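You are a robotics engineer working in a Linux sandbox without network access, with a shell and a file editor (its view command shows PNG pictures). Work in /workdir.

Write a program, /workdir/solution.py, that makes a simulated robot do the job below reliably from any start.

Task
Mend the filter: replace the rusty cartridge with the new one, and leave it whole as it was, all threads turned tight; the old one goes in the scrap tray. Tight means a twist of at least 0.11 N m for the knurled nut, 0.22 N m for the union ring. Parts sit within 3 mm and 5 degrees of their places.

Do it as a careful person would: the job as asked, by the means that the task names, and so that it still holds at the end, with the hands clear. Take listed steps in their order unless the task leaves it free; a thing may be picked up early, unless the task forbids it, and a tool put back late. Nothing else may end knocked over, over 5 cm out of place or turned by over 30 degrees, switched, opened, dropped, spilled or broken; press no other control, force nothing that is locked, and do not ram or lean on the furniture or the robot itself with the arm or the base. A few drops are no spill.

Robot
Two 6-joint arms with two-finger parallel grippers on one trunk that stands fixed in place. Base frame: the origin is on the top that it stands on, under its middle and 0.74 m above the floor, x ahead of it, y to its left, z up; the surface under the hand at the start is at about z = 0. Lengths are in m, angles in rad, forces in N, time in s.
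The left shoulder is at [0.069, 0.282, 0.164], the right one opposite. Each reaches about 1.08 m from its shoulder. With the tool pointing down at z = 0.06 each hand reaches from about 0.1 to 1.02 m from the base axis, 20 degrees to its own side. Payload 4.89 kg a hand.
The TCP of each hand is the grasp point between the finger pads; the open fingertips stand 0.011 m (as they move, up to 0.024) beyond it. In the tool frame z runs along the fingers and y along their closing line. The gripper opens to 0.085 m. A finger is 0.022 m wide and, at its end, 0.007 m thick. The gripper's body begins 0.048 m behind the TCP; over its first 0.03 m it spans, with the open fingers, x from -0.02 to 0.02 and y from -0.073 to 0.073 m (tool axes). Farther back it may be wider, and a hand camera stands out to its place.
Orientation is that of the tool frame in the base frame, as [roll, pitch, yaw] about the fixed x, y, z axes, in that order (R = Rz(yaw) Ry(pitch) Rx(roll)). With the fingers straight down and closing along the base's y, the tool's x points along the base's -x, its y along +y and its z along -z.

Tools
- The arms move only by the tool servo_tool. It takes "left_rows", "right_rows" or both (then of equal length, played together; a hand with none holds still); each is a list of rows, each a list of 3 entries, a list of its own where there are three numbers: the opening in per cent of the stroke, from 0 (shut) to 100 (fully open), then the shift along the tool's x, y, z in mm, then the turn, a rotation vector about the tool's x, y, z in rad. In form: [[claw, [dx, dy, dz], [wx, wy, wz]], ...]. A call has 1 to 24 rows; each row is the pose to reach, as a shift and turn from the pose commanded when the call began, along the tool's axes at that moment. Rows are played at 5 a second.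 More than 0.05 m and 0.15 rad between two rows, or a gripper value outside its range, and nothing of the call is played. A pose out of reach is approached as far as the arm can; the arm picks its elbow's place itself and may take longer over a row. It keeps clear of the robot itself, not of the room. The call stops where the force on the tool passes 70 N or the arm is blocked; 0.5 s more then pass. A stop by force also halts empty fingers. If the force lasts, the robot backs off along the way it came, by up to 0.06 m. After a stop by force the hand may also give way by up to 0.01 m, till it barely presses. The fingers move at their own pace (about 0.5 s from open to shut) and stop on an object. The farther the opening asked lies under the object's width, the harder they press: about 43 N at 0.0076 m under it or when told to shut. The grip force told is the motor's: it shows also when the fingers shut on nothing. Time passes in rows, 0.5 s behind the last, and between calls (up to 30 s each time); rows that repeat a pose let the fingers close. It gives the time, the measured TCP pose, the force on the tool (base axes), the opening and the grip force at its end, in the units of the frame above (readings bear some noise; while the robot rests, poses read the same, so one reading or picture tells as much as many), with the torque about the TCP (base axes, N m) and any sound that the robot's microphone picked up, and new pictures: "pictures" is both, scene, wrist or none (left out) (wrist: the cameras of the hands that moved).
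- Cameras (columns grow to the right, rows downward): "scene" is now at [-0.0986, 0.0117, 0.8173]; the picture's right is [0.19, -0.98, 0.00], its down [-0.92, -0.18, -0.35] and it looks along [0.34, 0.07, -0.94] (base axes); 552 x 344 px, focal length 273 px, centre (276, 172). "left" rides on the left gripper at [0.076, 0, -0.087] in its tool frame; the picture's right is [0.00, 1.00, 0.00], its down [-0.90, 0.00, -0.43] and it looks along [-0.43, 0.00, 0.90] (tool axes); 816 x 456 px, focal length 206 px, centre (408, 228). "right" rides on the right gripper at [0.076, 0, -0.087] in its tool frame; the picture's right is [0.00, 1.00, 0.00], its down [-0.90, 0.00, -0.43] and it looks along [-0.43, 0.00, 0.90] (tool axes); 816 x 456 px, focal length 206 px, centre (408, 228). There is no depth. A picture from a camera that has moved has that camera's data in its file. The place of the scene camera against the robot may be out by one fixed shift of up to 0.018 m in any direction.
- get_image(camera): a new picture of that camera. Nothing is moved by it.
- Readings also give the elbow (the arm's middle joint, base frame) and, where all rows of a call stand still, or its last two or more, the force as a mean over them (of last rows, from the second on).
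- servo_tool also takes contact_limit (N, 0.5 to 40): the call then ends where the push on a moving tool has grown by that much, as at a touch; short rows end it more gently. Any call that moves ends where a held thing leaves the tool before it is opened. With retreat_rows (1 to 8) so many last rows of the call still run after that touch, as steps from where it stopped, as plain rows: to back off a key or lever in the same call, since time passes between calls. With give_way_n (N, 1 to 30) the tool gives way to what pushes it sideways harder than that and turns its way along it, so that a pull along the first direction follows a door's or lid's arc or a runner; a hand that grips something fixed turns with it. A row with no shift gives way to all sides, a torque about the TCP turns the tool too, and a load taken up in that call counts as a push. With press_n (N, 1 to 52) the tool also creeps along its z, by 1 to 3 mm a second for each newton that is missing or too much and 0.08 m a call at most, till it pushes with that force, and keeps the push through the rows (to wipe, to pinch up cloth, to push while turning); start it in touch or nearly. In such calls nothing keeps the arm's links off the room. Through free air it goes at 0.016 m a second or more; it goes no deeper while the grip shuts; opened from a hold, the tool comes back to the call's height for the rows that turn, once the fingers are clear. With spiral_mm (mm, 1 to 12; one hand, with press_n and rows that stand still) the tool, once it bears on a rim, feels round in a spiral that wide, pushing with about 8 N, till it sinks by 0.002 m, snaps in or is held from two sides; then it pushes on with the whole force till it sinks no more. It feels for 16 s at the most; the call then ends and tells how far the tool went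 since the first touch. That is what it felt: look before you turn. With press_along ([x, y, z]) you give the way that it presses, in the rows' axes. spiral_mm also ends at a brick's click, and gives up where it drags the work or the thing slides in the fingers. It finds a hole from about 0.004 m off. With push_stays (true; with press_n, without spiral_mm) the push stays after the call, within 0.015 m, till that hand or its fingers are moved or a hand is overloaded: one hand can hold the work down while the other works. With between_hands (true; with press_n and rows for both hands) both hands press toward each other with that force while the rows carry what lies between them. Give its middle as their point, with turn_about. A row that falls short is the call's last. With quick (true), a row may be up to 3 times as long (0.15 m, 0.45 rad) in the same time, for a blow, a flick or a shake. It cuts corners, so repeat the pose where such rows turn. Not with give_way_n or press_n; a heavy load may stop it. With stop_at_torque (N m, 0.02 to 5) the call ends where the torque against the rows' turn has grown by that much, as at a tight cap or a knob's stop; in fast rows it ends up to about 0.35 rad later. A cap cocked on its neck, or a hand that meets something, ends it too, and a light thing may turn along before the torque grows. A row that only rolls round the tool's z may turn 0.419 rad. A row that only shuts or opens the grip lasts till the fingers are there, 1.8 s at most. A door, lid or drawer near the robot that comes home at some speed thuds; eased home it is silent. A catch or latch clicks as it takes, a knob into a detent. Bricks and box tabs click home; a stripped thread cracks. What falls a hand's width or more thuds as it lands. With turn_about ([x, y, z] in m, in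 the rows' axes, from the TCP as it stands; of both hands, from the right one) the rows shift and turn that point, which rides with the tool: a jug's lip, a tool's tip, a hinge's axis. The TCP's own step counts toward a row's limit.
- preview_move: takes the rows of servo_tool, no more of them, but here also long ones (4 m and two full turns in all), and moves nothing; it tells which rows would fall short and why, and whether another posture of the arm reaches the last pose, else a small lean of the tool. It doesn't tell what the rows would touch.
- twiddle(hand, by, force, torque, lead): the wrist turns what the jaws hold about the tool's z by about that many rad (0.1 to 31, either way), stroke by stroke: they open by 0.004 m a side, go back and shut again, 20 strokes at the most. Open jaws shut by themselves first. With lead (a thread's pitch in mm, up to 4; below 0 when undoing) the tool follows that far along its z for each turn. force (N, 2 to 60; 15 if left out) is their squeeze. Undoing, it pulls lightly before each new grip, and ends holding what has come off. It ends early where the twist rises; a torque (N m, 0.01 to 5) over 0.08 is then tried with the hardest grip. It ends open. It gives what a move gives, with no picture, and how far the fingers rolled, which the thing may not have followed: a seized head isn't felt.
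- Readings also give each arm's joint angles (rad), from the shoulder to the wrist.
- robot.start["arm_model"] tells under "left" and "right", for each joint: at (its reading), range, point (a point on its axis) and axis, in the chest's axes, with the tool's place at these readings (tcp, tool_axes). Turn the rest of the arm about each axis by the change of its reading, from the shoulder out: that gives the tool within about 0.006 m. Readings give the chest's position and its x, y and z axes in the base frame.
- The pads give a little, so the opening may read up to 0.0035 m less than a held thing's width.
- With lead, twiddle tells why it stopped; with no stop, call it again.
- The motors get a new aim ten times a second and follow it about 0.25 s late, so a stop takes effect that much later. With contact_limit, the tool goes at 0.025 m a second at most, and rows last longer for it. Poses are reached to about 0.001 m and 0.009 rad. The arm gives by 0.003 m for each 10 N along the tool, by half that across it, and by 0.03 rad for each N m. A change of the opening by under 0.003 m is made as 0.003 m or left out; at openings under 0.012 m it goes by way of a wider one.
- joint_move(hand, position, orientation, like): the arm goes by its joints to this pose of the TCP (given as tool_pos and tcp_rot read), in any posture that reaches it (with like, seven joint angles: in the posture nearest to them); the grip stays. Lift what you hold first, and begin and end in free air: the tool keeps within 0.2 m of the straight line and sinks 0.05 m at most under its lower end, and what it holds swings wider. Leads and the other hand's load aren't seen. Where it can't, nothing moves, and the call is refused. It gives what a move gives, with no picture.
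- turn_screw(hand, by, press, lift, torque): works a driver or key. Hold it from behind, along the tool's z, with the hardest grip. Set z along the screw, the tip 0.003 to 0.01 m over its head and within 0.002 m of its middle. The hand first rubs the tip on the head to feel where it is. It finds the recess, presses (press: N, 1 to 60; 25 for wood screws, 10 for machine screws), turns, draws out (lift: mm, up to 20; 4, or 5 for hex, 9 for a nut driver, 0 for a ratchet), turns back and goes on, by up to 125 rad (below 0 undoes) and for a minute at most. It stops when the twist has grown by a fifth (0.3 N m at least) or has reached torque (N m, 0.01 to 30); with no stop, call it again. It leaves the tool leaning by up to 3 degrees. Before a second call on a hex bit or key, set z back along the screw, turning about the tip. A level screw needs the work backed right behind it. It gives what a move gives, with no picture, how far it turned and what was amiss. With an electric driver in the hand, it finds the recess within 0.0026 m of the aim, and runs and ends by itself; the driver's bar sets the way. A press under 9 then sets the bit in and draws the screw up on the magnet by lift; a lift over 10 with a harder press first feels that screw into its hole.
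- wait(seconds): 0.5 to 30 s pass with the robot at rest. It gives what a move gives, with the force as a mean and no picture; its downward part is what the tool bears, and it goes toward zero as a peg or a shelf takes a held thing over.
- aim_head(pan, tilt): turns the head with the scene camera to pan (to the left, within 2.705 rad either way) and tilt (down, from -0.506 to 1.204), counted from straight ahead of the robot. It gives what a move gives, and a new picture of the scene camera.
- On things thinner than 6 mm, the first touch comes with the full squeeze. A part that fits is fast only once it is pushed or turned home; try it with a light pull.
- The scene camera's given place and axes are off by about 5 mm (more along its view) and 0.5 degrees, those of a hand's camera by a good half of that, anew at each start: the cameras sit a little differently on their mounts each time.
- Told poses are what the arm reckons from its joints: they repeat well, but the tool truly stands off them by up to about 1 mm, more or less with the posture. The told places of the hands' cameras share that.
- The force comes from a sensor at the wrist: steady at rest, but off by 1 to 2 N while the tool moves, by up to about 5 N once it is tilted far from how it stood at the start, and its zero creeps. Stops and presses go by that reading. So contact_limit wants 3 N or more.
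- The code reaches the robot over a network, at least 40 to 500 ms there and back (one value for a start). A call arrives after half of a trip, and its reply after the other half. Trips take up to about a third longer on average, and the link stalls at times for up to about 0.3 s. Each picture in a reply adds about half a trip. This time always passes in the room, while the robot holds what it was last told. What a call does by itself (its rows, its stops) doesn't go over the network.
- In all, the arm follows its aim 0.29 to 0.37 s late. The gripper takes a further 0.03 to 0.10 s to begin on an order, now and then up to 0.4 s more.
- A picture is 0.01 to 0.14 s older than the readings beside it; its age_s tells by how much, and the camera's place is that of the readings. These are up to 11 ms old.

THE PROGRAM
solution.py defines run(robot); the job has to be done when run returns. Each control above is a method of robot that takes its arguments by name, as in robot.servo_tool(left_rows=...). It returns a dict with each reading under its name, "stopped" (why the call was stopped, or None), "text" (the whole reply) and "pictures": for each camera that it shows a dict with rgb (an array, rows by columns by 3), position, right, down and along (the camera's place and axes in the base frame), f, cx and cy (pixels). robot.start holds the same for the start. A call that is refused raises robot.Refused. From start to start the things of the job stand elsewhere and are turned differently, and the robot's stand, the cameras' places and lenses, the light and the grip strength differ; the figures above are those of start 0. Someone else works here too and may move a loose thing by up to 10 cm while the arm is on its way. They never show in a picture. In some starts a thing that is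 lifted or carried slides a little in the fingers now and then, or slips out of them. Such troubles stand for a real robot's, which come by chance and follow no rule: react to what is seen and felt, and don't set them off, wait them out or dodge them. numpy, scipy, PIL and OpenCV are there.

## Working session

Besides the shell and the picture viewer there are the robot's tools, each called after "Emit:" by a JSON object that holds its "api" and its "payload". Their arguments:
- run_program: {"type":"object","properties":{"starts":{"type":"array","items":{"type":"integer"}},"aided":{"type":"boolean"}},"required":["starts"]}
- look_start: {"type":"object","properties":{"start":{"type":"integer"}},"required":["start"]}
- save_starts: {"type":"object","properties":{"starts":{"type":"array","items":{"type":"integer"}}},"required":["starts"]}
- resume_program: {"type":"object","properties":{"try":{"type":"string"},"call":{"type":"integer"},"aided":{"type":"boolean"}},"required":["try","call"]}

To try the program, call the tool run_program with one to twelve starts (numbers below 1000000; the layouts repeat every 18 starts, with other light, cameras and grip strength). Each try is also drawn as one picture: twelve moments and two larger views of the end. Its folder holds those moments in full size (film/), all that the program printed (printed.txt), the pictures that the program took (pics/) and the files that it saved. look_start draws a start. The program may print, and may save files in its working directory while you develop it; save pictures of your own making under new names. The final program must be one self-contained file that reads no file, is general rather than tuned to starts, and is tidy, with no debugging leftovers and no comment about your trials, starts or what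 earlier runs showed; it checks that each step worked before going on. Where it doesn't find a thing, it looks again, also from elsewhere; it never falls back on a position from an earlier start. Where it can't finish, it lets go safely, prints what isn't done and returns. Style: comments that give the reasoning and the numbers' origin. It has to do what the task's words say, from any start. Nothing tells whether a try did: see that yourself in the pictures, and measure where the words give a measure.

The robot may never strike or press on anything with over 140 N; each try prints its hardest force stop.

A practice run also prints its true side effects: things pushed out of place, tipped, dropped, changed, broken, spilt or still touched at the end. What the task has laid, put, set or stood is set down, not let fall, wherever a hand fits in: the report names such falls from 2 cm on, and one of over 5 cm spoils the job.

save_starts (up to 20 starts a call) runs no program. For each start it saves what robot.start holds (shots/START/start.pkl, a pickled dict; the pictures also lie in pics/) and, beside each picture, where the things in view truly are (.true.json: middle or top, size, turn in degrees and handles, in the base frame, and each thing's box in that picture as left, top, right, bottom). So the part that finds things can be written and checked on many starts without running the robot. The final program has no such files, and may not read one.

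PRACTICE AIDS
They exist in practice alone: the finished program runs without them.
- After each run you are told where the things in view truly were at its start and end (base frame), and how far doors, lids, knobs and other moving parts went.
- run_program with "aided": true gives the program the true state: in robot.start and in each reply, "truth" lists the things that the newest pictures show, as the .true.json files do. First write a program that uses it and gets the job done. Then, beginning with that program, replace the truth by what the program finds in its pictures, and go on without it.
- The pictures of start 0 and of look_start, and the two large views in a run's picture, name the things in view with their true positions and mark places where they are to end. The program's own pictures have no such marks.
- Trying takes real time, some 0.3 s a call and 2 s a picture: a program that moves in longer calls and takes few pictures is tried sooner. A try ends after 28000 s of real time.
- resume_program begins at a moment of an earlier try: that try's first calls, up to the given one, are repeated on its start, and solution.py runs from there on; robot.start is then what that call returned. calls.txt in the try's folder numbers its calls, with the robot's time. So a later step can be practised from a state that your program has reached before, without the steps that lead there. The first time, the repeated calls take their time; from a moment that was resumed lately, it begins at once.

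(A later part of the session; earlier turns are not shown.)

```bash
cd /workdir && cat dev/p_see.py
```

```text
# ---------------------------------------------------------------- seeing

# The ways that a fallen part may point.
LYING = [heading(angle) for angle in np.arange(12) * np.pi / 12]
LEANING = [np.cos(slope) * heading(angle) + np.sin(slope) * UP
           for slope in np.radians([20, 40, 60]) for angle in np.arange(24) * np.pi / 12]


def ramp(value, low, high):
    return np.clip((value - low) / (high - low), 0, 1).astype(np.float32)


def shades(rgb):
    """Per pixel, the logs of red/green, of blue/green and of green: shadows change only the last."""
    logs = np.log(cv2.GaussianBlur(rgb.astype(np.float32), (0, 0), 0.8) + 8)
    return np.dstack([logs[..., 0] - logs[..., 1], logs[..., 2] - logs[..., 1], logs[..., 1]])


class Camera:
    """What is learnt about the hand camera: its colour cast and the error of its mount."""

    def __init__(self):
        self.table = None
        self.mount = np.zeros(6)


class View:
    """One picture, with a map from 0 to 1 for each colour that matters.
    blinds: the solids of the right arm, as it stood."""

    def __init__(self, picture, camera, blinds=()):
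        self.camera, self.blinds = camera, list(blinds)
        self.rgb = np.asarray(picture['rgb'])[..., :3].astype(np.float32)
        self.told_eye = np.array(picture['position'], float)
        self.told_axes = np.array([picture[key] for key in ('right', 'down', 'along')], float).T
        self.focal, self.middle = picture['f'], np.array([picture['cx'], picture['cy']]) - 0.5
        shade = shades(self.rgb)
        if camera.table is None:
            # The first view is of the table top, which is mostly bare.
            top = np.mgrid[0.08:0.34:0.004, -0.3:0.25:0.004, 0:1].reshape(3, -1).T
            camera.table = np.median(self.sample(shade, self.project(top)), axis=0)
        red, blue, light = np.moveaxis(shade - camera.table, 2, 0)
        # Against the green table, white has red + blue = 0.13, the blue parts blue - red > 0.4,
        # brass and rust red - blue > 0.6 with little blue, and the tray red = 0.6 with blue = 0.
        plain = ramp(np.abs(red - blue), 0.25, 0.15) * ramp(light, -1.0, -0.7)
        self.maps = {'white': plain * ramp(red + blue, 0.04, 0.1),
                     'table': plain * ramp(red + blue, 0.1, 0.04),
                     'blue': ramp(blue - red, 0.15, 0.4),
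                     'warm': ramp(red - blue, 0.2, 0.45) * ramp(blue + 0.2 * red, 0.0, -0.1),
                     'red': ramp(red, 0.25, 0.45) * ramp(blue + 0.2 * red, -0.1, 0.0)}

    @property
    def eye(self):
        return self.told_eye + self.told_axes @ self.camera.mount[:3]

    def project(self, points):
        axes = self.told_axes @ Rotation.from_rotvec(self.camera.mount[3:]).as_matrix()
        seen = (points - self.eye) @ axes
        return self.middle + self.focal * seen[..., :2] / np.maximum(seen[..., 2:], 1e-3)

    @staticmethod
    def sample(image, pixels):
        """Interpolated values; zero outside the picture."""
        flat = np.clip(pixels, -9, 9999).reshape(-1, 2).astype(np.float32)
        grid = np.resize(flat, (len(flat) // 1000 + 1, 1000, 2))
        values = cv2.remap(image, grid, None, cv2.INTER_LINEAR)
        return values.reshape(-1, *image.shape[2:])[:len(flat)].reshape(pixels.shape[:-1] + image.shape[2:])

    def colour(self, name, pixels):
        return self.sample(self.maps[name], pixels)

    def outline(self, shape, centres, axis):
        """Silhouettes of a cylinder at several centres: points, outward normals, lengths."""
        eye = self.eye - centres
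        along = eye @ axis
        front = eye - along[:, None] * axis + 1e-9
        away = np.linalg.norm(front, axis=1)
        front /= away[:, None]
        # The mantle is seen up to this angle either side. An end that faces the camera shows
        # the rest of its rim, one that doesn't shows that same arc.
        edge = np.arccos(np.minimum(1, shape.radius / away))[:, None]
        arc, side = np.linspace(0, 1, 17), np.linspace(-1, 1, 8)[1:-1]
        angles, levels = [], []
        for end in (1, -1):
            sweep = np.where(end * along[:, None] > shape.height / 2, 2 * np.pi - 2 * edge, -2 * edge)
            angles += [end * edge * np.ones(len(side)), end * (edge + sweep * arc)]
            levels += [end * side, np.full(len(arc), end)]
        angles, levels = np.hstack(angles)[..., None], np.hstack(levels)[:, None]
        rim = np.cos(angles) * front[:, None] + np.sin(angles) * np.cross(axis, front)[:, None]
        points = self.project(centres[:, None] + shape.radius * rim + levels * axis * shape.height / 2)
        tangents = np.roll(points, -1, axis=1) - np.roll(points, 1, axis=1)
        lengths = np.linalg.norm(tangents, axis=2) + 1e-9
        normals = tangents[..., ::-1] * [1, -1] / lengths[..., None]
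        outward = np.sum(normals * (points - points.mean(axis=1, keepdims=True)), axis=2)
        return points, normals * np.sign(outward)[..., None], lengths

    def match(self, shape, centres, axis):
        """The share of each silhouette that has the part's colour inside and another outside."""
        points, normals, lengths = self.outline(shape, centres, axis)
        step = self.colour(shape.colour, points - 2 * normals) - self.colour(shape.colour, points + 3 * normals)
        return np.sum(step * lengths, axis=1) / lengths.sum(axis=1)

    def edges(self, shape, centre, axis):
        """Where the picture has the silhouette, to a fraction of a pixel, and a weight for each point."""
        points, normals, lengths = (a[0] for a in self.outline(shape, centre[None], axis))
        steps = np.arange(-3, 3.01, 0.25)
        across = points[:, None] + steps[:, None] * normals[:, None]
        slope = 0
        for slide in (-1, 0, 1):
            line = across + slide * normals[:, None, ::-1] * [1, -1]
            slope = slope + (self.sample(self.rgb, line + 0.8 * normals[:, None])
                             - self.sample(self.rgb, line - 0.8 * normals[:, None])) / 3
        grey = slope.mean(axis=2)
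        strength = np.hypot(grey, 1.5 * np.linalg.norm(slope - grey[..., None], axis=2))
        strength *= np.exp(-steps ** 2 / 32)
        peak = np.maximum(strength - 0.75 * strength.max(axis=1, keepdims=True), 0) + 1e-9
        peak *= np.abs(steps - steps[strength.argmax(axis=1), None]) < 1.3
        found = points + normals * (peak @ steps / peak.sum(axis=1))[:, None]
        fits = self.colour(shape.colour, found - 2 * normals) - self.colour(shape.colour, found + 3 * normals)
        weights = ramp(fits, 0.3, 0.7) * ramp(strength.max(axis=1), 3, 20) * np.minimum(lengths / 6, 1)
        return found, normals, weights

    def streaks(self, start, end, radius):
        """How much the brightness varies across a lying cylinder: all that shows of clear plastic."""
        side = np.cross(end - start, UP) / np.linalg.norm(end - start)
        lines = np.linspace(start, end, 12)[:, None] + np.linspace(-1.2, 1.2, 25)[:, None] * radius * side
        grey = self.sample(self.rgb, self.project(lines)).mean(axis=2)
        return np.median(np.abs(np.diff(grey, axis=1)).sum(axis=1))

    def sees(self, point, solids):
        """Whether the point is in the picture with none of the solids in front of it."""
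        pixel, line = self.project(point), np.linspace(point, self.eye, 80)
        return bool(np.all((pixel > 8) & (pixel < 2 * self.middle - 8))
                    and all(solid(line).min() > 0 for solid in solids + self.blinds))


def sharpen(views, stack, centre, axis, free=np.eye(3)[:2], calibrate=False):
    """Fit coaxial cylinders, (shape, offset along the axis), to the edges in the views by moving
    them along the free directions. Views from several sides also tell the camera's mount."""
    camera, count = views[0].camera, len(free)
    # The mount is held toward the told one by its stated error: 3 mm, more along the view, and 0.3 degrees.
    unit = np.r_[[0.001] * count, 0.003, 0.003, 0.006, [0.005] * 3]
    for _ in range(3):
        marks = [(view, shape, offset * axis, *view.edges(shape, centre + offset * axis, axis))
                 for view in views for shape, offset in stack]

        def misses(x):
            x = x * unit[:len(x)]
            if calibrate:
                camera.mount = x[count:]
            at = centre + x[:count] @ free
            off = [np.sqrt(weights) * np.sum(normals * (view.outline(shape, at[None] + up, axis)[0][0] - found), axis=1)
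                   for view, shape, up, found, normals, weights in marks]
            # Edges are good to half a pixel; arcsinh keeps the stray ones from pulling hard.
            return np.r_[0.5 * np.arcsinh(np.concatenate(off) / 0.5), 50 * x[:count], x[count:] / unit[count:len(x)]]

        first = np.r_[np.zeros(count), camera.mount / unit[count:]] if calibrate else np.zeros(count)
        best = least_squares(misses, first).x
        misses(best)
        centre = centre + 0.001 * best[:count] @ free
    return centre


def grid(middle, reach, step):
    """Rows of all combinations of values within reach of the middle."""
    ranges = [m + s * np.arange(-int(r / s + 1e-6), int(r / s + 1e-6) + 1) for m, r, s in zip(middle, reach, step)]
    return np.array(np.meshgrid(*ranges, indexing='ij')).reshape(len(ranges), -1).T


def seek(views, stack, z, axis, solids, near=TABLE_MIDDLE, reach=TABLE_REACH):
    """The best match for coaxial cylinders with their centre at height z: (score, centre).
    The leaflet shows pictures of all the parts, so a match counts only in plain sight."""
    def scores(centres):
        return np.mean([view.match(shape, centres + offset * axis, axis)
                        for view in views for shape, offset in stack], axis=0)

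    lead = stack[0][0]
    step = min(0.003, 0.015 * (views[0].eye[2] - z))
    centres = grid([*near, z], [*reach, 0], [step, step, 1])
    around = np.array([0.7 * lead.radius * heading(a) for a in np.arange(6) * np.pi / 3])
    tinted = np.max([view.colour(lead.colour, view.project(centres[:, None] + around)).mean(axis=1)
                     for view in views], axis=0)
    centres = centres[tinted > 0.15]
    for solid in solids:
        centres = centres[solid(centres + [0, 0, 0.005]) > 0]
    rough = scores(centres) if len(centres) else np.zeros(0)
    while len(rough) and rough.max() > 0.15:
        centre = centres[rough.argmax()]
        if any(view.sees(centre + [0, 0, lead.height / 2 * axis[2]], solids) for view in views):
            close = grid(centre, [step, step, 0], [step / 3, step / 3, 1])
            fine = scores(close)
            return fine.max(), close[fine.argmax()]
        rough[np.linalg.norm(centres - centre, axis=1) < 0.012] = 0
    return 0.0, None


def seek_border(views, points, normals, inner, outer, middle, reach):
    """The (x, y, yaw) of a thing that has the inner colour just inside its border points and the
    outer one just outside, searched from coarse to fine: (score, pose)."""
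    size = np.linalg.norm(points[:, :2], axis=1).max()
    for margin in (0.016, 0.008, 0.004):
        step = 0.7 * margin * np.array([1, 1, 1 / size])
        poses = grid(middle, reach, step)
        total = np.zeros(len(poses))
        for yaw in np.unique(poses[:, 2]):
            rows = poses[:, 2] == yaw
            turn = Rotation.from_euler('z', yaw).as_matrix()
            at = (poses[rows] * [1, 1, 0])[:, None] + points @ turn.T
            for view in views:
                step_in = (inner(view, view.project(at - margin * normals @ turn.T))
                           * outer(view, view.project(at + margin * normals @ turn.T)))
                total[rows] += step_in.mean(axis=1) / len(views)
        middle, reach = poses[total > 0.97 * total.max() - 1e-9], 2 * step
        middle = middle[np.all(np.abs(middle - poses[total.argmax()]) <= reach, axis=1)].mean(axis=0)
    return total.max(), middle


def seek_leaflet(views):
    """The middle of the leaflet's foot edge and the way that it faces, which is toward the robot."""
    up = np.array([-np.sin(LEAFLET_LEAN), 0, np.cos(LEAFLET_LEAN)])
    across = np.array([0.0, 1.0, 0.0])
    points = [s * across for s in np.linspace(-0.19, 0.19, 12)]
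    normals = [(up - [0, 0, up[2]]) / up[0]] * 12
    for side in (-1, 1):
        points += [side * LEAFLET_WIDTH / 2 * across + s * up for s in np.linspace(0.01, 0.1, 5)]
        normals += [side * across] * 5
    return seek_border(views, np.array(points), np.array(normals), lambda view, at: view.colour('white', at),
                       lambda view, at: view.colour('table', at), [0.35, 0.05, np.pi], [0.2, 0.4, 0.8])


def seek_tray(views, near=TABLE_MIDDLE, reach=TABLE_REACH):
    points, normals = [], []
    for k in range(4):
        out, along = heading(k * np.pi / 2), heading((k + 1) * np.pi / 2)
        half_out, half_along = TRAY_HALF[k % 2], TRAY_HALF[1 - k % 2]
        points += [half_out * out + s * half_along * along + [0, 0, TRAY_RIM] for s in np.linspace(-0.7, 0.7, 5)]
        normals += [out] * 5
    # The tray is so nearly square that a coarse search can't tell its two ways round apart.
    return max((seek_border(views, np.array(points), np.array(normals), lambda view, at: view.colour('red', at),
                            lambda view, at: 1 - view.colour('red', at), [*near, yaw], [*reach, np.pi / 4])
                for yaw in (0, np.pi / 2)), key=lambda found: found[0])
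```

```bash
cd /workdir && sed -n 1,400p dev/p_job.py
```

```text
# ---------------------------------------------------------------- the job

class Bench:
    """What is known of the things on the table, and the ways to look at them and get round them."""

    def __init__(self, robot):
        self.robot, self.camera = robot, Camera()
        self.hand, self.left = Hand(robot, 'right'), Hand(robot, 'left')
        self.leaflet = []
        self.axis = self.ports = self.tray = self.bare = None
        self.seated = [OLD, DISC, NUT, BOWL]
        self.places = {}    # parts on the table: the middle of the foot, and the way to the top
        self.held, self.load = None, []    # the part in the hand, and it as balls in the tool frame

    # -- room

    def solids(self, but=None, stack=True):
        solids = TRUNK + LEFT_ARM + self.leaflet
        if self.tray is not None:
            solids.append(block(self.tray, self.tray[2], TRAY_HALF, TRAY_RIM, hollow=True))
        if self.axis is not None and stack:
            solids += [block(self.axis, self.ports, (0.058, 0.037), 0.008), post(self.axis, 0.027, 0.072),
                       block(self.axis, self.ports, (0.058, 0.015), 0.048), post(self.axis, 0.003, ROD_TOP)]
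            solids += [post(self.axis, part.width / 2 + 0.001, part.seat + part.height)
                       for part in self.seated if part is not but]
        for part, (foot, way) in self.places.items():
            if part is not but:
                solids.append(bar(foot, foot + part.height * way, part.shape.radius))
        return solids

    def middle(self, part):
        foot, way = self.places[part]
        return foot + way * part.shape.height / 2

    def in_tray(self, place, margin=0.0):
        return block(self.tray, self.tray[2], TRAY_HALF, 1.0)(place[None])[0] < -margin

    def floor(self, place):
        if self.tray is not None and self.in_tray(place):
            return TRAY_FLOOR
        return 0.008 if block(self.axis, self.ports, (0.058, 0.037), 1.0)(place[None])[0] < 0 else 0.0

    def best_yaw(self, part, foot):
        """The yaw at which the open hand has most room at a standing part, and a good view of it."""
        place, solids = foot + part.grip * UP, self.solids(but=part)
        yaws = swivel(place)[0] + np.linspace(-ROLL_RANGE, ROLL_RANGE, 31)
        room = np.min([clearance(solids, [Pose(place + rise * UP, yaw, 0.0, part.width + WIDE) for yaw in yaws])
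                       for rise in (0, HOVER / 2, HOVER)], axis=0)
        lines = [np.linspace(foot + 0.02 * UP, place + attitude(yaw) @ [0.076, 0, -0.087], 8) for yaw in yaws]
        sight = np.array([min(solid(line).min() for solid in solids) for line in lines])
        best = np.argmax(np.minimum(room, 0.025) + 0.2 * np.minimum(sight, 0.02) - 0.002 * np.abs(yaws - np.pi / 2))
        return yaws[best], room[best]

    def free_spot(self, part):
        """A place to set a part aside: bare table with room round it, and near the filter."""
        # Within 0.7 of its pedestal the arm reaches at any height that it needs.
        spots = self.bare[np.linalg.norm(self.bare[:, :2] - RIGHT_BASE, axis=1) < 0.7]
        solids = self.solids() + [block(self.tray, self.tray[2], TRAY_HALF, TRAY_RIM)]
        # The right shoulder swings low over the table, out to 0.22 from its pedestal.
        solids.append(post(RIGHT_BASE, 0.22, 1.0))
        room = np.min([solid(spots + 0.004 * UP) for solid in solids], axis=0) - part.shape.radius
        merit = np.minimum(room, 0.08) - 0.15 * np.linalg.norm(spots - self.axis, axis=1)
        for index in np.argsort(-merit):
            if room[index] > 0.02 and self.best_yaw(part, spots[index])[1] > 0.015:
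                return spots[index]
        raise Stuck(f'there is no room to set the {part.name} down')

    # -- moving

    def go(self, poses, **options):
        """Play poses; returns whether a touch or a twist ended them. Any other stop is a setback."""
        stopped = self.hand.play(poses, **options)
        if self.held and self.hand.width < self.held.width + SHUT / 2:
            part, self.held, self.load = self.held, None, []
            raise Setback(f'the {part.name} has slipped from the fingers')
        if stopped == SHORT or stopped and not options.keys() & {'contact_limit', 'stop_at_torque', 'press_n'}:
            raise Setback(f'the arm was stopped ({stopped})')
        return bool(stopped)

    def move(self, place=None, step=0.03, hold=0, **changes):
        """A straight move. Changes are fields of the pose, or else options of servo_tool."""
        start = self.hand.pose
        end = start._replace(place=start.place if place is None else place,
                             **{key: changes.pop(key) for key in Pose._fields if key in changes})
        return self.go(between(start, end, step) + [end] * hold, **changes)

    def rise(self, by):
        self.move(self.hand.pose.place + by * UP)

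    def settle(self, place):
        """Every move ends up to a millimetre off, anew each time: repeat till the reading agrees."""
        for _ in range(5):
            if np.linalg.norm((place - self.hand.pos)[:2]) < 0.0004 and abs(place[2] - self.hand.pos[2]) < 0.001:
                break
            self.move(place)

    def travel(self, place, yaw, gap=None, tilt=0.0, least_z=0.0):
        """Go up, across and down, on the lowest way that is clear."""
        gap = self.hand.pose.gap if gap is None else gap
        start, goal = self.hand.pose._replace(gap=gap), Pose(np.array(place, float), yaw, tilt, gap)
        solids, load = self.solids() + [lambda p: p[:, 2]], self.load
        enough = min(0.02, clearance(solids, [start, goal], load).min() - 0.003)
        ways = []
        for z in np.arange(least_z, 0.47, 0.03):
            corners = [start] + [p._replace(place=p.place + max(0, z - p.place[2]) * UP) for p in (start, goal)] + [goal]
            legs = [(a, b) for a, b in zip(corners, corners[1:]) if np.any(a.place != b.place) or a[1:] != b[1:]]
            room = clearance(solids, [goal] + [p for leg in legs for p in between(*leg, 0.015)], load).min()
            ways.append((min(room, enough), -z, legs))
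            if room >= enough:
                break
        # Quick rows cut corners, so each corner is repeated.
        legs = max(ways, key=lambda way: way[:2])[2]
        self.go([p for a, b in legs for p in between(a, b, 0.04, 0.3) + [b]][:-1] or [goal], quick=True)

    def park_left_arm(self):
        """Stretch the left arm upward and swing it round to the rear, for its shoulder juts out over
        the table. With the hand this near its own axis, it passes the head with 0.04 to spare."""
        start, gap = self.left.pose, self.left.pose.gap
        arc = [Pose(np.array([*LEFT_BASE, 0.7]) + 0.26 * heading(a) + WRIST_ASIDE * heading(a - np.pi / 2), a, 0.0, gap)
               for a in np.linspace(0, PARKED, 21)]
        high = start._replace(place=start.place + max(0, 0.55 - start.place[2]) * UP)
        if self.left.play(between(start, high) + between(high, arc[0]) + arc[1:]):
            raise Stuck('the left arm is blocked')

    # -- looking

    def look(self):
        """Take a picture. Parts that it shows to have been moved are noted at their new places."""
        balls = np.array(gripper_balls(self.hand.width) + self.load)
        middles = self.hand.pos + balls[:, :3] @ self.hand.rot.T

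        def gripper(p):
            return (np.linalg.norm(p[:, None] - middles, axis=2) - balls[:, 3]).min(axis=1)
        view = View(self.robot.get_image(camera='right')['pictures']['right'], self.camera,
                    [gripper] + shoulder(RIGHT_BASE, self.hand.joints[0] + np.pi / 2))
        for part, (foot, way) in list(self.places.items()):
            middle = self.middle(part)
            if (view.sees(middle, self.solids(but=part))
                    and view.match(part.shape, grid(middle, [0.008, 0.008, 0], [0.002] * 3), way).max() < 0.15):
                self.locate(part, view, near=middle, least=0.8)
        return view

    def lookouts(self):
        """Views from one lookout after the other, leaving out those that the arm has no room at."""
        for x, y, yaw in LOOKOUTS:
            pose = Pose(np.array([x, y, LOOKOUT_Z]), yaw, 0.0, self.hand.pose.gap)
            if clearance(self.solids(), [pose], self.load)[0] > 0.02:
                self.travel(pose.place, yaw, least_z=LOOKOUT_Z)
                yield self.look()

    def survey(self):
        """Find the leaflet, the filter, the tray and the new cartridge, and calibrate the camera."""
        views, stack = [], [(RING_SHAPE, 0.0), (NUT_FACE, NUT.seat + NUT.height - RING_Z)]
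        for view in self.lookouts():
            views.append(view)
            if len(views) < 2:
                continue
            # Clean matches score 0.8 for the leaflet, and 0.5 for the ring, which the bowl half hides.
            if not self.leaflet:
                score, pose = seek_leaflet(views[-2:])
                self.leaflet = [easel(*pose)] if score > 0.4 else []
            if self.leaflet and self.axis is None:
                score, ring = seek(views[-2:], stack, RING_Z, UP, self.solids())
                if score > 0.3:
                    self.axis, self.ports = ring * [1, 1, 0], self.see_ports(views, ring)
            if self.axis is not None:
                for seen in views:
                    if self.tray is None:
                        self.see_tray(seen)
                    if NEW not in self.places:
                        self.locate(NEW, seen)
                if self.tray is not None and NEW in self.places:
                    break
        else:
            raise Stuck('the leaflet, the filter, the tray and the new cartridge were not all found')
        spots = grid([*TABLE_MIDDLE, 0], [*TABLE_REACH, 0], [0.02, 0.02, 1])
        around = spots[:, None] + [0.04 * heading(a) for a in np.arange(8) * np.pi / 4]
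        self.bare = spots[np.max([view.colour('table', view.project(around)) for view in views], axis=0).min(axis=1) > 0.5]
        self.centre_on_filter(stack, RING_Z, (0.215, 0.215), 0.012)

    def see_ports(self, views, ring):
        """The bearing of the red port, whose cap is 0.05 from the axis and 0.035 high."""
        angles = np.arange(0, TURN, 0.05)
        caps = ring * [1, 1, 0] + [0.05 * heading(a) + 0.035 * UP for a in angles]
        redness = np.prod([view.colour('red', view.project(caps)) + 0.1 for view in views], axis=0)
        return np.angle((redness - redness.min()) ** 2 @ np.exp(1j * angles))

    def look_round(self, place, heights):
        """Views of a place from up to four sides, by rolling the hand above it."""
        views = []
        for k, yaw in enumerate(swivel(place)[0] + np.array([-0.75, -0.25, 0.25, 0.75]) * np.pi):
            pose = Pose(np.array([*place[:2], heights[k % 2]]), yaw, 0.0, 0.06)
            if clearance(self.solids(stack=False), [pose])[0] > 0.01:
                self.travel(pose.place, yaw, pose.gap)
                views.append(self.look())
        return views

    def centre_on_filter(self, stack, z, heights, reach):
        """The camera's errors turn with the hand and the filter doesn't, which tells them apart."""
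        views = self.look_round(self.axis, heights)
        score, centre = seek(views, stack, z, UP, [], self.axis[:2], (reach, reach)) if len(views) > 1 else (0, None)
        if score < 0.2:
            raise Setback('the filter is not seen well from above')
        self.axis = sharpen(views, stack, centre, UP, calibrate=True) * [1, 1, 0]

    def see_tray(self, view, near=False):
        score, pose = seek_tray([view], self.tray[:2], (0.13, 0.13)) if near else seek_tray([view])
        if score > 0.45:
            self.tray = pose
        return score > 0.45

    def locate(self, part, *views, near=None, least=0.5):
        """Note where a part stands, lies or leans, if it matches well enough; returns how well."""
        shape, solids = part.shape, self.solids(but=part)
        clean = 0.65 if part is BOWL else 1.0

        def best(ways, floor, *area):
            found = []
            for way in ways:
                z = floor + shape.radius * np.hypot(*way[:2]) + shape.height / 2 * way[2]
                score, centre = seek(views, [(shape, 0.0)], z, way, solids, *area)
                # Standing is likeliest and lying comes next; the fewer the views, the more that counts.
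                found.append((score / clean - {1: 0, 0: 0.1}.get(way[2], 0.15) / len(views), centre, way))
            return max(found, key=lambda match: match[0])

        floor, *area = (0.0, TABLE_MIDDLE, TABLE_REACH) if near is None else (self.floor(near), near[:2], (0.13, 0.13))
        score, centre, way = best([UP], floor, *area)
        if score < 0.85:
            score, centre, way = best([UP] + LYING, floor, *area)
        if score > 0.2 and (score < 0.75 or self.floor(centre) != floor):
            score, centre, way = best([UP] + LYING + LEANING, self.floor(centre), centre[:2], (0.04, 0.04))
        if score <= least:
            return 0.0
        # What leans may rest on anything, so its height is fitted too.
        centre = sharpen(views, [(shape, 0.0)], centre, way, np.eye(3)[:3 if 0 < way[2] < 1 < len(views) else 2])
        if part is BOWL and way[2] == 0:
            way = max((way, -way), key=lambda w: sum(view.streaks(centre + 0.03 * w, centre + 0.09 * w, BOWL.width / 2)
                                                     for view in views))
        elif part in self.places and way @ self.places[part][1] < -0.9:
            # The two ends look alike, so what was known of them is kept.
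            way = -way
        self.places[part] = (centre - way * shape.height / 2, way)
        return score

    def on_filter(self, part, view):
        """Whether a part is seen on the filter, at its seat or up to a thread's travel above it."""
        shape, z = {NUT: (NUT_FACE, NUT.seat + NUT.height), BOWL: (RING_SHAPE, RING_Z)}.get(
            part, (part.shape, part.seat + part.height / 2))
        centres = grid(self.axis + (z + TRAVEL / 2) * UP, [0.001, 0.001, TRAVEL], [0.001] * 3)
        return view.match(shape, centres, UP).max() > 0.35

    def take_stock(self):
        """Look for all that is loose, from above the filter first and then from the lookouts."""
        self.travel(self.axis + 0.24 * UP, np.pi / 2, 0.06, least_z=0.24)
        view, views = self.look(), self.lookouts()
        # The topmost part may have dropped off the filter, and one in the hand onto it.
        doubted = [part for part in self.seated[-1:] if not self.on_filter(part, view)]
        self.seated += [part for part in PARTS if part not in [*self.seated, *self.places] and self.on_filter(part, view)]
        scores = {part: 0.5 for part in PARTS if part in doubted or part not in self.seated}
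        while view:
            for part in [part for part in scores if scores[part] < 0.7]:
                scores[part] = self.locate(part, view, least=scores[part]) or scores[part]
            view = min(scores.values(), default=1) < 0.7 and next(views, None)
        self.seated = [part for part in self.seated if part not in self.places]
        for part in PARTS:
            if part not in [*self.seated, *self.places]:
                raise Stuck(f'the {part.name} is nowhere to be seen')


class Job(Bench):
    """The handling of the parts and the threads."""

    def __init__(self, robot):
        super().__init__(robot)
        self.undone = {NUT_THREAD.name: 0.0, RING_THREAD.name: 0.0}    # turns from tight
        self.bias = {}      # how far off each part is seen when it stands right under the hand
        self.tried = []     # poses in which the hand has gone for a part that was hard to get at

    # -- parts

    def shut(self, thing):
        self.move(gap=thing.width + SHUT, hold=1, loaded=True)
        if abs(self.hand.width - thing.width) > 0.004:
            raise Setback(f'the fingers did not close on the {thing.name}')

    def grip(self, part):
        self.shut(part)
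        foot, way = self.places.pop(part, (self.axis + part.seat * UP, UP))
        foot, way, radius = (foot - self.hand.pos) @ self.hand.rot, way @ self.hand.rot, part.shape.radius
        rim = [np.cos(a) * np.cross(way, [0, 1, 0]) + [0, np.sin(a), 0] for a in np.arange(6) * np.pi / 3]
        levels = np.linspace(0.4 * radius - (RING_HANGS if part is BOWL else 0), part.height, 5)
        self.held, self.load = part, [(*(foot + s * way + 0.7 * radius * out), 0.4 * radius) for s in levels for out in rim]

    def release(self):
        part, self.held, self.load = self.held, None, []
        self.move(gap=part.width + WIDE, hold=1)

    def unmoved(self, part, within):
        """Look at a part again, for someone may have moved it while the hand was on its way."""
        middle, way = self.middle(part), self.places[part][1]
        if not self.locate(part, self.look(), near=middle):
            del self.places[part]
            raise Setback(f'the {part.name} is not where it was')
        return self.places[part][1] @ way > 0.9 and np.linalg.norm(self.middle(part) - middle) < within

    def fetch(self, part):
        """Take a part from the table, upright and in the middle of the fingers."""
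        for _ in range(10):
            foot, way = self.places[part]
            yaw, room = self.best_yaw(part, foot)
            if way[2] < 1 or room < 0 or self.failures(Pose(foot + part.grip * UP, yaw, 0.0, None)):
                self.stand_clear(part)
                continue
            self.travel(foot + (part.grip + HOVER) * UP, yaw, part.width + WIDE)
            if not self.unmoved(part, 0.01):
                continue
            grip = self.hand.pose._replace(place=self.places[part][0] + part.grip * UP)
            touched = self.move(grip.place, step=0.02, contact_limit=5)
            if self.unmoved(part, 0.004):
                if not touched:
                    self.settle(self.places[part][0] + part.grip * UP - self.hand.rot @ self.bias.get(part, np.zeros(3)))
                    return self.grip(part)
                self.tried.append(grip)
            self.rise(HOVER)
        raise Setback(f'the {part.name} could not be taken')

    def failures(self, pose):
        return sum(np.linalg.norm(pose.place - other.place) < 0.04 and abs(pose.yaw - other.yaw) < 0.5
                   and abs(pose.tilt - other.tilt) < 0.1 for other in self.tried)

    def leaning_grip(self, part):
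        """The best pose to take a part in, the tilt to put it down with, and the quarter turns that
        it will then be from upright. Leaning one way and then the other turns it by one quarter."""
        foot, way = self.places[part]
        ends = [(foot, way)] + [(foot + part.height * way, -way)] * (part in (OLD, NEW))
        solids, tip, choices = self.solids(but=part), tip_length(part.width), []
        depth = 0.008 if part in (NUT, DISC) else 0.015
        for foot, way in ends:
            point = foot + (0.7 if part is BOWL else 0.5) * part.height * way
            first = swivel(point)[0]
            # The fingers close across the part's axis.
            for yaw in np.arctan2(way[1], way[0]) + np.arange(0, TURN, np.pi if abs(way[2]) < 1 else TURN / 24):
                yaw, lean = first + wrap(yaw - first), np.arctan2(way @ heading(yaw), way[2])
                for tilt in np.linspace(-LEAN, LEAN, 5):
                    quarters = next(k for k in (0, 1, -1, 2, -2) if abs(tilt + lean - k * np.pi / 2) < LEAN + 0.01)
                    # The lower corner of the fingertips stays 0.002 off the table.
                    place = point - (tip - depth) * attitude(yaw, tilt)[:, 2]
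                    place[2] = max(place[2], self.floor(point) + 0.002 + tip * np.cos(tilt) + 0.011 * abs(np.sin(tilt)))
                    take = Pose(place, yaw, tilt, part.width + WIDE)
                    room = clearance(solids, [take._replace(place=place + z * UP) for z in (0, 0.04, 0.08)]).min()
                    merit = (min(room, 0.02) - 0.014 * abs(quarters) - 0.01 * self.failures(take)
                             - 0.002 * abs(tilt) - 0.02 * max(0, abs(yaw - first) - 2.4))
                    choices.append((merit, take, tilt + lean - quarters * np.pi / 2, quarters))
        return max(choices, key=lambda choice: choice[0])[1:]

    def stand_clear(self, part):
        """Move a part that lies, leans or is hemmed in to a free spot, turning it toward upright."""
        # From one side alone, leaning can't be told from lying farther off.
        views = self.look_round(self.middle(part), (0.22, 0.22))
        if views:
            self.locate(part, *views, near=self.middle(part), least=0.3)
        take, tilt, quarters = self.leaning_grip(part)
        self.tried.append(take)
        self.travel(take.place + 0.08 * UP, take.yaw, take.gap, take.tilt)
        self.move(take.place, step=0.01, contact_limit=5)
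        self.grip(part)
        self.tried.clear()
        self.rise(0.04)
        # The hand needs room both to put the part down and for the grip that will follow.
        spot = self.free_spot(part)
        yaws = swivel(spot)[0] + np.linspace(-2.4, 2.4, 21)
        room = np.min([clearance(self.solids(), [Pose(spot + z * UP, yaw, lean, take.gap) for yaw in yaws])
                       for z in (0.03, 0.08, 0.14) for lean in (tilt, -np.sign(quarters) * LEAN)], axis=0)
        yaw = yaws[np.argmax(np.minimum(room, 0.04) - 0.002 * np.abs(yaws - take.yaw))]
        self.travel(spot + (0.06 + 0.7 * part.height) * UP, yaw, tilt=tilt)
        self.lower(spot)
        self.release()
        way = [UP, heading(yaw), -UP, -heading(yaw)][quarters]
        middle = spot + (part.shape.radius if quarters % 2 else part.height / 2) * UP
        self.places[part] = (middle - part.height / 2 * way, way)
        self.withdraw()

    def lower(self, floor):
        """Lower the held part till it bears. It may have slid in the fingers, so go by touch alone."""
        self.move(np.array([*self.hand.pose.place[:2], floor[2] + 0.016]), step=0.004, contact_limit=4)

    def carry(self, part, foot):
        self.travel(foot + (part.grip + 0.045) * UP, self.best_yaw(part, foot)[0])

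    def leave_standing(self, part, foot):
        foot = np.array([*self.hand.pos[:2], foot[2]])
        self.release()
        view = self.look()
        self.rise(HOVER + 0.02)
        if not self.locate(part, view, near=foot):
            raise Setback(f'the {part.name} is not where it was set down')
        # It stands where it was held, so the difference is the camera's. Taken up the same way,
        # it will sit in the fingers as it did when it came off the rod.
        off = self.places[part][0] - foot
        if np.linalg.norm(off) < 0.0025:
```

```bash
cd /workdir && sed -n 400,770p dev/p_job.py
```

```text
        if np.linalg.norm(off) < 0.0025:
            self.bias[part] = off @ self.hand.rot

    def set_aside(self, part):
        for _ in range(4):
            foot = self.free_spot(part)
            self.carry(part, foot)
            self.look()
            if min(solid((foot + 0.004 * UP)[None])[0] for solid in self.solids()) > part.shape.radius + 0.015:
                self.lower(foot)
                return self.leave_standing(part, foot)
        raise Stuck(f'the {part.name} can not be set down')

    def scrap(self):
        """Stand the rusty cartridge in the tray, where it is least in the way of turning the ring."""
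        def merit(foot):
            return (self.sector(RING_THREAD, [post(foot, OLD.shape.radius, OLD.height + TRAY_FLOOR)])[0]
                    + 20 * min(self.best_yaw(OLD, foot)[1], 0.015) - np.linalg.norm(foot[:2] - self.tray[:2]))

        def over_tray(foot):
            if not self.see_tray(self.look(), near=True):
                self.rise(0.05)
                if not any(self.see_tray(view) for view in self.lookouts()):
                    raise Stuck('the tray is nowhere to be seen')
                return False
            return self.in_tray(foot, OLD.shape.radius + 0.006)

        for _ in range(5):
            turn = Rotation.from_euler('z', self.tray[2]).as_matrix()
            foot = max([*self.tray[:2], TRAY_FLOOR] + grid([0, 0, 0], [0.033, 0.023, 0], [0.033, 0.023, 1]) @ turn.T,
                       key=merit)
            self.carry(OLD, foot)
            # The tray is loose too: see that it is still there before lowering and before letting go.
            if over_tray(foot):
                self.lower(foot)
                if over_tray(foot):
                    return self.leave_standing(OLD, foot)
                self.rise(0.05)
        raise Setback('the rusty cartridge could not be set in the tray')

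    def over_rod(self, part, by):
        """The TCP's place at which the held part's lowest point is by so much above the rod."""
        return self.axis + (ROD_TOP + by + part.grip + (RING_HANGS if part is BOWL else 0)) * UP

    def lift_off(self, part):
        if part is not NUT:
            seat = self.axis + (part.seat + part.grip) * UP
            self.travel(self.axis + (part.seat + part.height + 0.05) * UP,
                        self.best_yaw(part, self.axis + part.seat * UP)[0], part.width + WIDE)
            if self.move(seat, step=0.02, contact_limit=5):
                raise Setback(f'the fingers met something at the {part.name}')
            self.settle(seat)
        self.grip(part)
        self.draw_off(part)

    def draw_off(self, part):
        """Lift the held part off the filter by touch, in case a thread or an edge holds it."""
        start = self.hand.pose
        centred = start._replace(place=self.axis + (start.place[2] + 0.016) * UP)
        clear = start._replace(place=self.over_rod(part, 0.012 + overlap(part)))
        if self.go(between(start, centred, 0.004) + between(centred, clear, 0.02), contact_limit=12, loaded=True):
            self.move(start.place, step=0.004, contact_limit=12, loaded=True)
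            self.release()
            raise Setback(f'the {part.name} does not come off')
        self.seated.remove(part)

    def slide(self, part):
        """How far below its usual place the held part is seen."""
        hangs = part.grip - part.shape.height / 2 + (RING_HANGS if part is BOWL else 0)
        view = self.look()
        centres = self.hand.pos - (hangs + np.arange(-0.015, overlap(part), 0.001))[:, None] * UP
        scores = view.match(part.shape, centres, UP)
        if scores.max() < 0.3:
            raise Setback(f'the {part.name} is not straight in the fingers')
        return self.hand.pos[2] - hangs - sharpen([view], [(part.shape, 0.0)], centres[scores.argmax()], UP, UP[None])[2]

    def put_on(self, part):
        """Bring a part from the table down over the rod to its seat, and let go of it there."""
        self.fetch(part)
        # The ring drops onto the bowl's flange only once that is lifted.
        before = self.slide(part) + (RING_HANGS if part is BOWL else 0)
        self.rise(0.03)
        yaw = self.sector(NUT_THREAD)[2] if part is NUT else self.best_yaw(part, self.axis + part.seat * UP)[0]
        self.travel(self.over_rod(part, 0.012 + overlap(part)), yaw)
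        slid = max(0.0, self.slide(part) - before)
        if slid > 0.6 * overlap(part):
            raise Setback(f'the {part.name} has slid too far in the fingers')
        # The nut comes to rest on the start of its thread, only 0.004 down the rod's chamfered end.
        # The other parts, if they catch at all, do so farther from their seats.
        seat = part.seat + part.grip + slid + (TRAVEL if part is NUT else 0)
        near = {NUT: 0.0028, BOWL: 0.008}.get(part, 0.005)
        self.settle(self.over_rod(part, slid + 0.01))
        for attempt in range(3):
            if attempt:
                self.go([self.hand.pose] * 2, loaded=True, press_n=6, spiral_mm=2 + attempt)
            self.move(np.array([*self.hand.pose.place[:2], seat - 0.008]), step=0.0025 if part is NUT else 0.004,
                      contact_limit=4 if part in (NUT, DISC) else 8, loaded=True)
            if self.hand.pos[2] < seat + near:
                break
        self.seated.append(part)
        if self.hand.pos[2] >= seat + near:
            self.draw_off(part)
            raise Setback(f'the {part.name} does not go onto its seat')
        if part is NUT and not self.start_nut(slid):
            # Upside down, as after a fall, the nut looks the same but slides over the thread.
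            self.draw_off(NUT)
            self.set_aside(NUT)
            self.places[NUT] = (self.places[NUT][0] + NUT.height * UP, -UP)
            raise Setback('the knurled nut does not take the thread')
        self.release()
        self.withdraw()

    # -- threads

    def on_thread(self, thread, yaw, z, gap, back=0.0):
        place = self.axis + z * UP - attitude(yaw, thread.tilt) @ thread.point - back * heading(yaw)
        return Pose(place, yaw, thread.tilt, gap)

    def way_in(self, thread, yaw, z):
        """Poses from above down to a thread. At the ring the open fingers come down astride the bowl,
        a little drawn back so that the gripper's body passes its top."""
        if thread.tilt == 0:
            return [self.on_thread(thread, yaw, z + rise, thread.width + WIDE) for rise in (0.03, 0.0)]
        return [self.on_thread(thread, yaw, height, STROKE, back) for height, back in ((0.25, 0.02), (0.13, 0.02), (z, 0))]

    def sector(self, thread, extra=()):
        """The longest and roomiest range of yaw for strokes on a thread: (merit, low, high)."""
        yaws = swivel(self.axis)[0] + np.linspace(*thread.yaws, 37)
        poses = [pose for yaw in yaws for pose in self.way_in(thread, yaw, thread.z)]
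        room = clearance(self.solids(stack=False) + list(extra), poses).reshape(len(yaws), -1).min(axis=1)
        return max([(yaws[j] - yaws[i] + 10 * min(room[i:j + 1].min(), 0.035), yaws[i], yaws[j])
                    for j in range(len(yaws)) for i in range(j)
                    if 0.55 < yaws[j] - yaws[i] < thread.sweep + 1e-6 and room[i:j + 1].min() > 0.01],
                   default=(0.0, None, None))

    def level(self, thread, more=0.0):
        """The height at which a thread is gripped, now or after so many more turns of undoing."""
        return thread.z + np.clip((self.undone[thread.name] + more) * thread.pitch, 0, TRAVEL)

    def approach(self, thread, yaw):
        if yaw is None:
            raise Stuck(f'there is no room to turn the {thread.name}')
        above, *poses = self.way_in(thread, yaw, self.level(thread))
        self.travel(above.place, yaw, above.gap)
        self.move(tilt=thread.tilt)
        for pose in poses:
            if self.move(pose.place, step=0.02, contact_limit=8):
                raise Setback(f'the hand met something on its way to the {thread.name}')

    def withdraw(self):
        """Open the hand and take it up and away from wherever it is."""
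        pose = self.hand.pose
        self.move(gap=STROKE if pose.tilt else min(STROKE, self.hand.width + AJAR), hold=1)
        if pose.tilt:
            self.move(pose.place + 0.063 * UP - 0.02 * np.sign(pose.tilt) * heading(pose.yaw))
        self.move(np.array([*self.hand.pose.place[:2], max(0.25, self.hand.pose.place[2])]))
        self.move(tilt=0.0)

    def stroke(self, thread, yaw, z, pace, gap=None, **options):
        """Swing the hand about the filter's axis to a yaw, while its point there goes to height z."""
        start = self.hand.pose
        from_z = (start.place + attitude(start.yaw, thread.tilt) @ thread.point)[2]
        count = max(1, int(np.ceil(abs(yaw - start.yaw) / pace - 1e-9)))
        poses = [self.on_thread(thread, start.yaw + s * (yaw - start.yaw), from_z + s * (z - from_z), gap or start.gap)
                 for s in np.arange(count + 1) / count]
        # A long roll is refused along with a shift, so a hand that is off the axis goes there first.
        poses = poses[1:] if np.linalg.norm(poses[0].place - start.place) < 0.001 else poses
        return self.go([start._replace(gap=gap)] + poses if gap else poses, loaded=not gap, **options)

    def swing_back(self, thread, yaw):
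        self.stroke(thread, yaw, self.level(thread), thread.pace, gap=thread.width + AJAR)

    def turn(self, thread, yaw, pace, push=0.0, **options):
        """A stroke with the fingers shut, following the pitch, or leading it by a push."""
        start = self.hand.pose.yaw
        stopped = self.stroke(thread, yaw, self.level(thread, (yaw - start) / TURN) - push, pace, **options)
        self.undone[thread.name] += (self.hand.pose.yaw - start) / TURN
        return stopped

    def is_fast(self):
        """A light pull of 0.004, which the arm's give makes 13 N: what is loose follows it."""
        place, before = self.hand.pose.place, self.hand.pos[2]
        self.move(np.array([*place[:2], before + 0.004]), hold=1, loaded=True)
        fast = self.hand.pos[2] - before < 0.0018
        self.move(place, loaded=True)
        return fast

    def undo(self, thread):
        """Turn anticlockwise till the thread lets go; ends with the fingers shut on it."""
        _, low, high = self.sector(thread)
        self.approach(thread, low)
        full = TRAVEL / thread.pitch
        while self.undone[thread.name] < full + 3:
            self.shut(thread)
            self.turn(thread, high, thread.pace)
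            if self.undone[thread.name] > full and not self.is_fast():
                self.undone[thread.name] = full
                return
            self.swing_back(thread, low)
        self.undone[thread.name] = full - 1
        raise Setback(f'the {thread.name} does not come free')

    def start_nut(self, slid):
        """Loose on the rod's end the nut could fall, so it is turned on before the fingers open."""
        thread = NUT_THREAD._replace(point=(0, 0, NUT_THREAD.point[2] + slid))
        self.turn(thread, self.sector(thread)[1], thread.pace, push=0.001, stop_at_torque=thread.firm)
        if self.is_fast():
            return True
        self.undone[thread.name] = TRAVEL / thread.pitch
        return False

    def torque_up(self, thread):
        """Tighten in small steps from a fresh grip; returns whether the twist was reached.
        The readings chatter, so one alone counts for nothing. The sensor's zero shifts with the
        hand's attitude, so it is read with open fingers both before and after."""
        self.move(hold=1)
        zero, twists = self.hand.twist(self.axis), []
        self.shut(thread)
        while len(twists) < 12 and sum(twist - zero > thread.firm for twist in twists) < 2:
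            self.turn(thread, self.hand.pose.yaw - thread.nudge, thread.nudge)
            twists.append(self.hand.twist(self.axis))
        self.move(gap=thread.width + AJAR, hold=2)
        return sorted(twists[-4:])[-2] - self.hand.twist(self.axis) > 1.4 * thread.twist

    def do_up(self, thread):
        """Turn clockwise till tight; returns whether that came where the thread should end."""
        _, low, high = self.sector(thread)
        name, full, misses = thread.name, TRAVEL / thread.pitch, 0
        taken = self.undone[name] < full - 0.5
        self.approach(thread, high)
        while self.undone[name] > -3 and misses < 3:
            self.shut(thread)
            # A stop takes effect 0.3 s late, so the seat is neared in slow strokes. They are also
            # kept short, for over a whole one the sensor's zero shifts by as much as the twist.
            running = self.undone[name] - (high - low) / TURN > 0.2
            pace, end = (thread.pace, low) if running else (thread.slow, max(low, high - 14 * thread.slow))
            stopped = self.turn(thread, end, pace, push=0.0 if taken else 0.001,
                                stop_at_torque=thread.firm * (1.4 if running else 0.8))
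            if not taken and self.undone[name] < full - 0.3:
                taken = self.is_fast()
                if not taken:
                    self.undone[name], misses = full, misses + 1
            self.swing_back(thread, high)
            if stopped:
                if self.torque_up(thread):
                    # Tight while still more than 0.002 short of its seat means cross-threaded.
                    return self.undone[name] * thread.pitch < 0.002
                self.swing_back(thread, high)
        return False

    # -- steps

    def remove(self, part):
        if part in self.seated:
            if part is BOWL:
                if self.sector(RING_THREAD)[1] is None and NEW in self.places:
                    self.fetch(NEW)
                    self.rise(0.03)
                    self.set_aside(NEW)
                self.undo(RING_THREAD)
                self.withdraw()
            if part is NUT:
                if not self.undone[NUT_THREAD.name]:
                    # With the bowl off, the disc and the nut tell the axis better than the ring did.
                    disc, face = DISC.seat + DISC.height / 2, NUT.seat + NUT.height
                    self.centre_on_filter([(DISC.shape, 0.0), (NUT_FACE, face - disc)], disc, (0.215, 0.195), 0.004)
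                self.undo(NUT_THREAD)
            self.lift_off(part)
        elif part is OLD and not self.scrapped():
            self.fetch(OLD)
            self.rise(0.03)
        if self.held is OLD:
            self.scrap()
        elif self.held:
            self.set_aside(part)

    def scrapped(self):
        foot, way = self.places[OLD]
        return self.in_tray(foot, 0.005) and self.in_tray(foot + OLD.height * way, 0.005)

    def install(self, part):
        if part not in self.seated:
            self.put_on(part)
        self.check_on_filter(part)
        if part in THREADS:
            if part is BOWL:
                self.see_scrap()
            tight = self.do_up(THREADS[part])
            self.withdraw()
            if not tight:
                self.remove(part)
                raise Setback(f'the {THREADS[part].name} did not run down its thread')

    def check_on_filter(self, part):
        """Look for a part on the filter, from a second side if need be."""
        for yaw in (np.pi / 2, 0.0):
            self.travel(self.axis + 0.24 * UP, yaw, 0.06)
            if self.on_filter(part, self.look()):
                return
        raise Setback(f'the {part.name} is not seen on the filter')

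    def see_scrap(self):
        """Look again at the tray and the rusty cartridge, which may have been moved."""
        for view in self.lookouts():
            if self.see_tray(view) and self.locate(OLD, view, near=self.tray * [1, 1, 0]):
                return
        self.take_stock()

    def finish(self):
        self.see_scrap()
        self.remove(OLD)
        self.withdraw()

    def recover(self):
        """Get the hand free and clear, then look for all that is loose: what falls may knock things."""
        if self.held:
            if self.held in self.seated:
                self.release()
            else:
                self.rise(0.03)
                self.set_aside(self.held)
        self.withdraw()
        if self.bare is not None:
            self.take_stock()

    def attempt(self, step, *parts):
        upset = False
        for _ in range(8):
            try:
                if upset:
                    self.recover()
                return step(*parts)
            except Setback as setback:
                print(f'Setback: {setback}.')
                upset = True
        raise Stuck('too many setbacks')

    def let_go(self):
        """Leave things safe: a held part is set down before the fingers open."""
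        if self.held:
            try:
                self.set_aside(self.held)
            except (Setback, Stuck):
                if self.held:
                    self.lower(np.zeros(3))
        self.held, self.load = None, []
        self.withdraw()


def run(robot):
    job = Job(robot)
    steps = [('park the left arm', job.park_left_arm), ('find the things on the table', job.survey)]
    steps += [(f'take off the {part.name}', job.remove, part) for part in (BOWL, NUT, DISC, OLD)]
    steps += [(f'fit the {part.name}', job.install, part) for part in (NEW, DISC, NUT, BOWL)]
    steps += [('see that the rusty cartridge is in the tray', job.finish)]
    for index, (text, *step) in enumerate(steps):
        try:
            job.attempt(*step)
        except Stuck as reason:
            print(f'Giving up: {reason}. Not done: ' + '; '.join(left[0] for left in steps[index:]) + '.')
            try:
                job.let_go()
            except Setback as trouble:
                print(f'The hand could not be taken clear: {trouble}.')
            return
        print(f'Done: {text}.')
```

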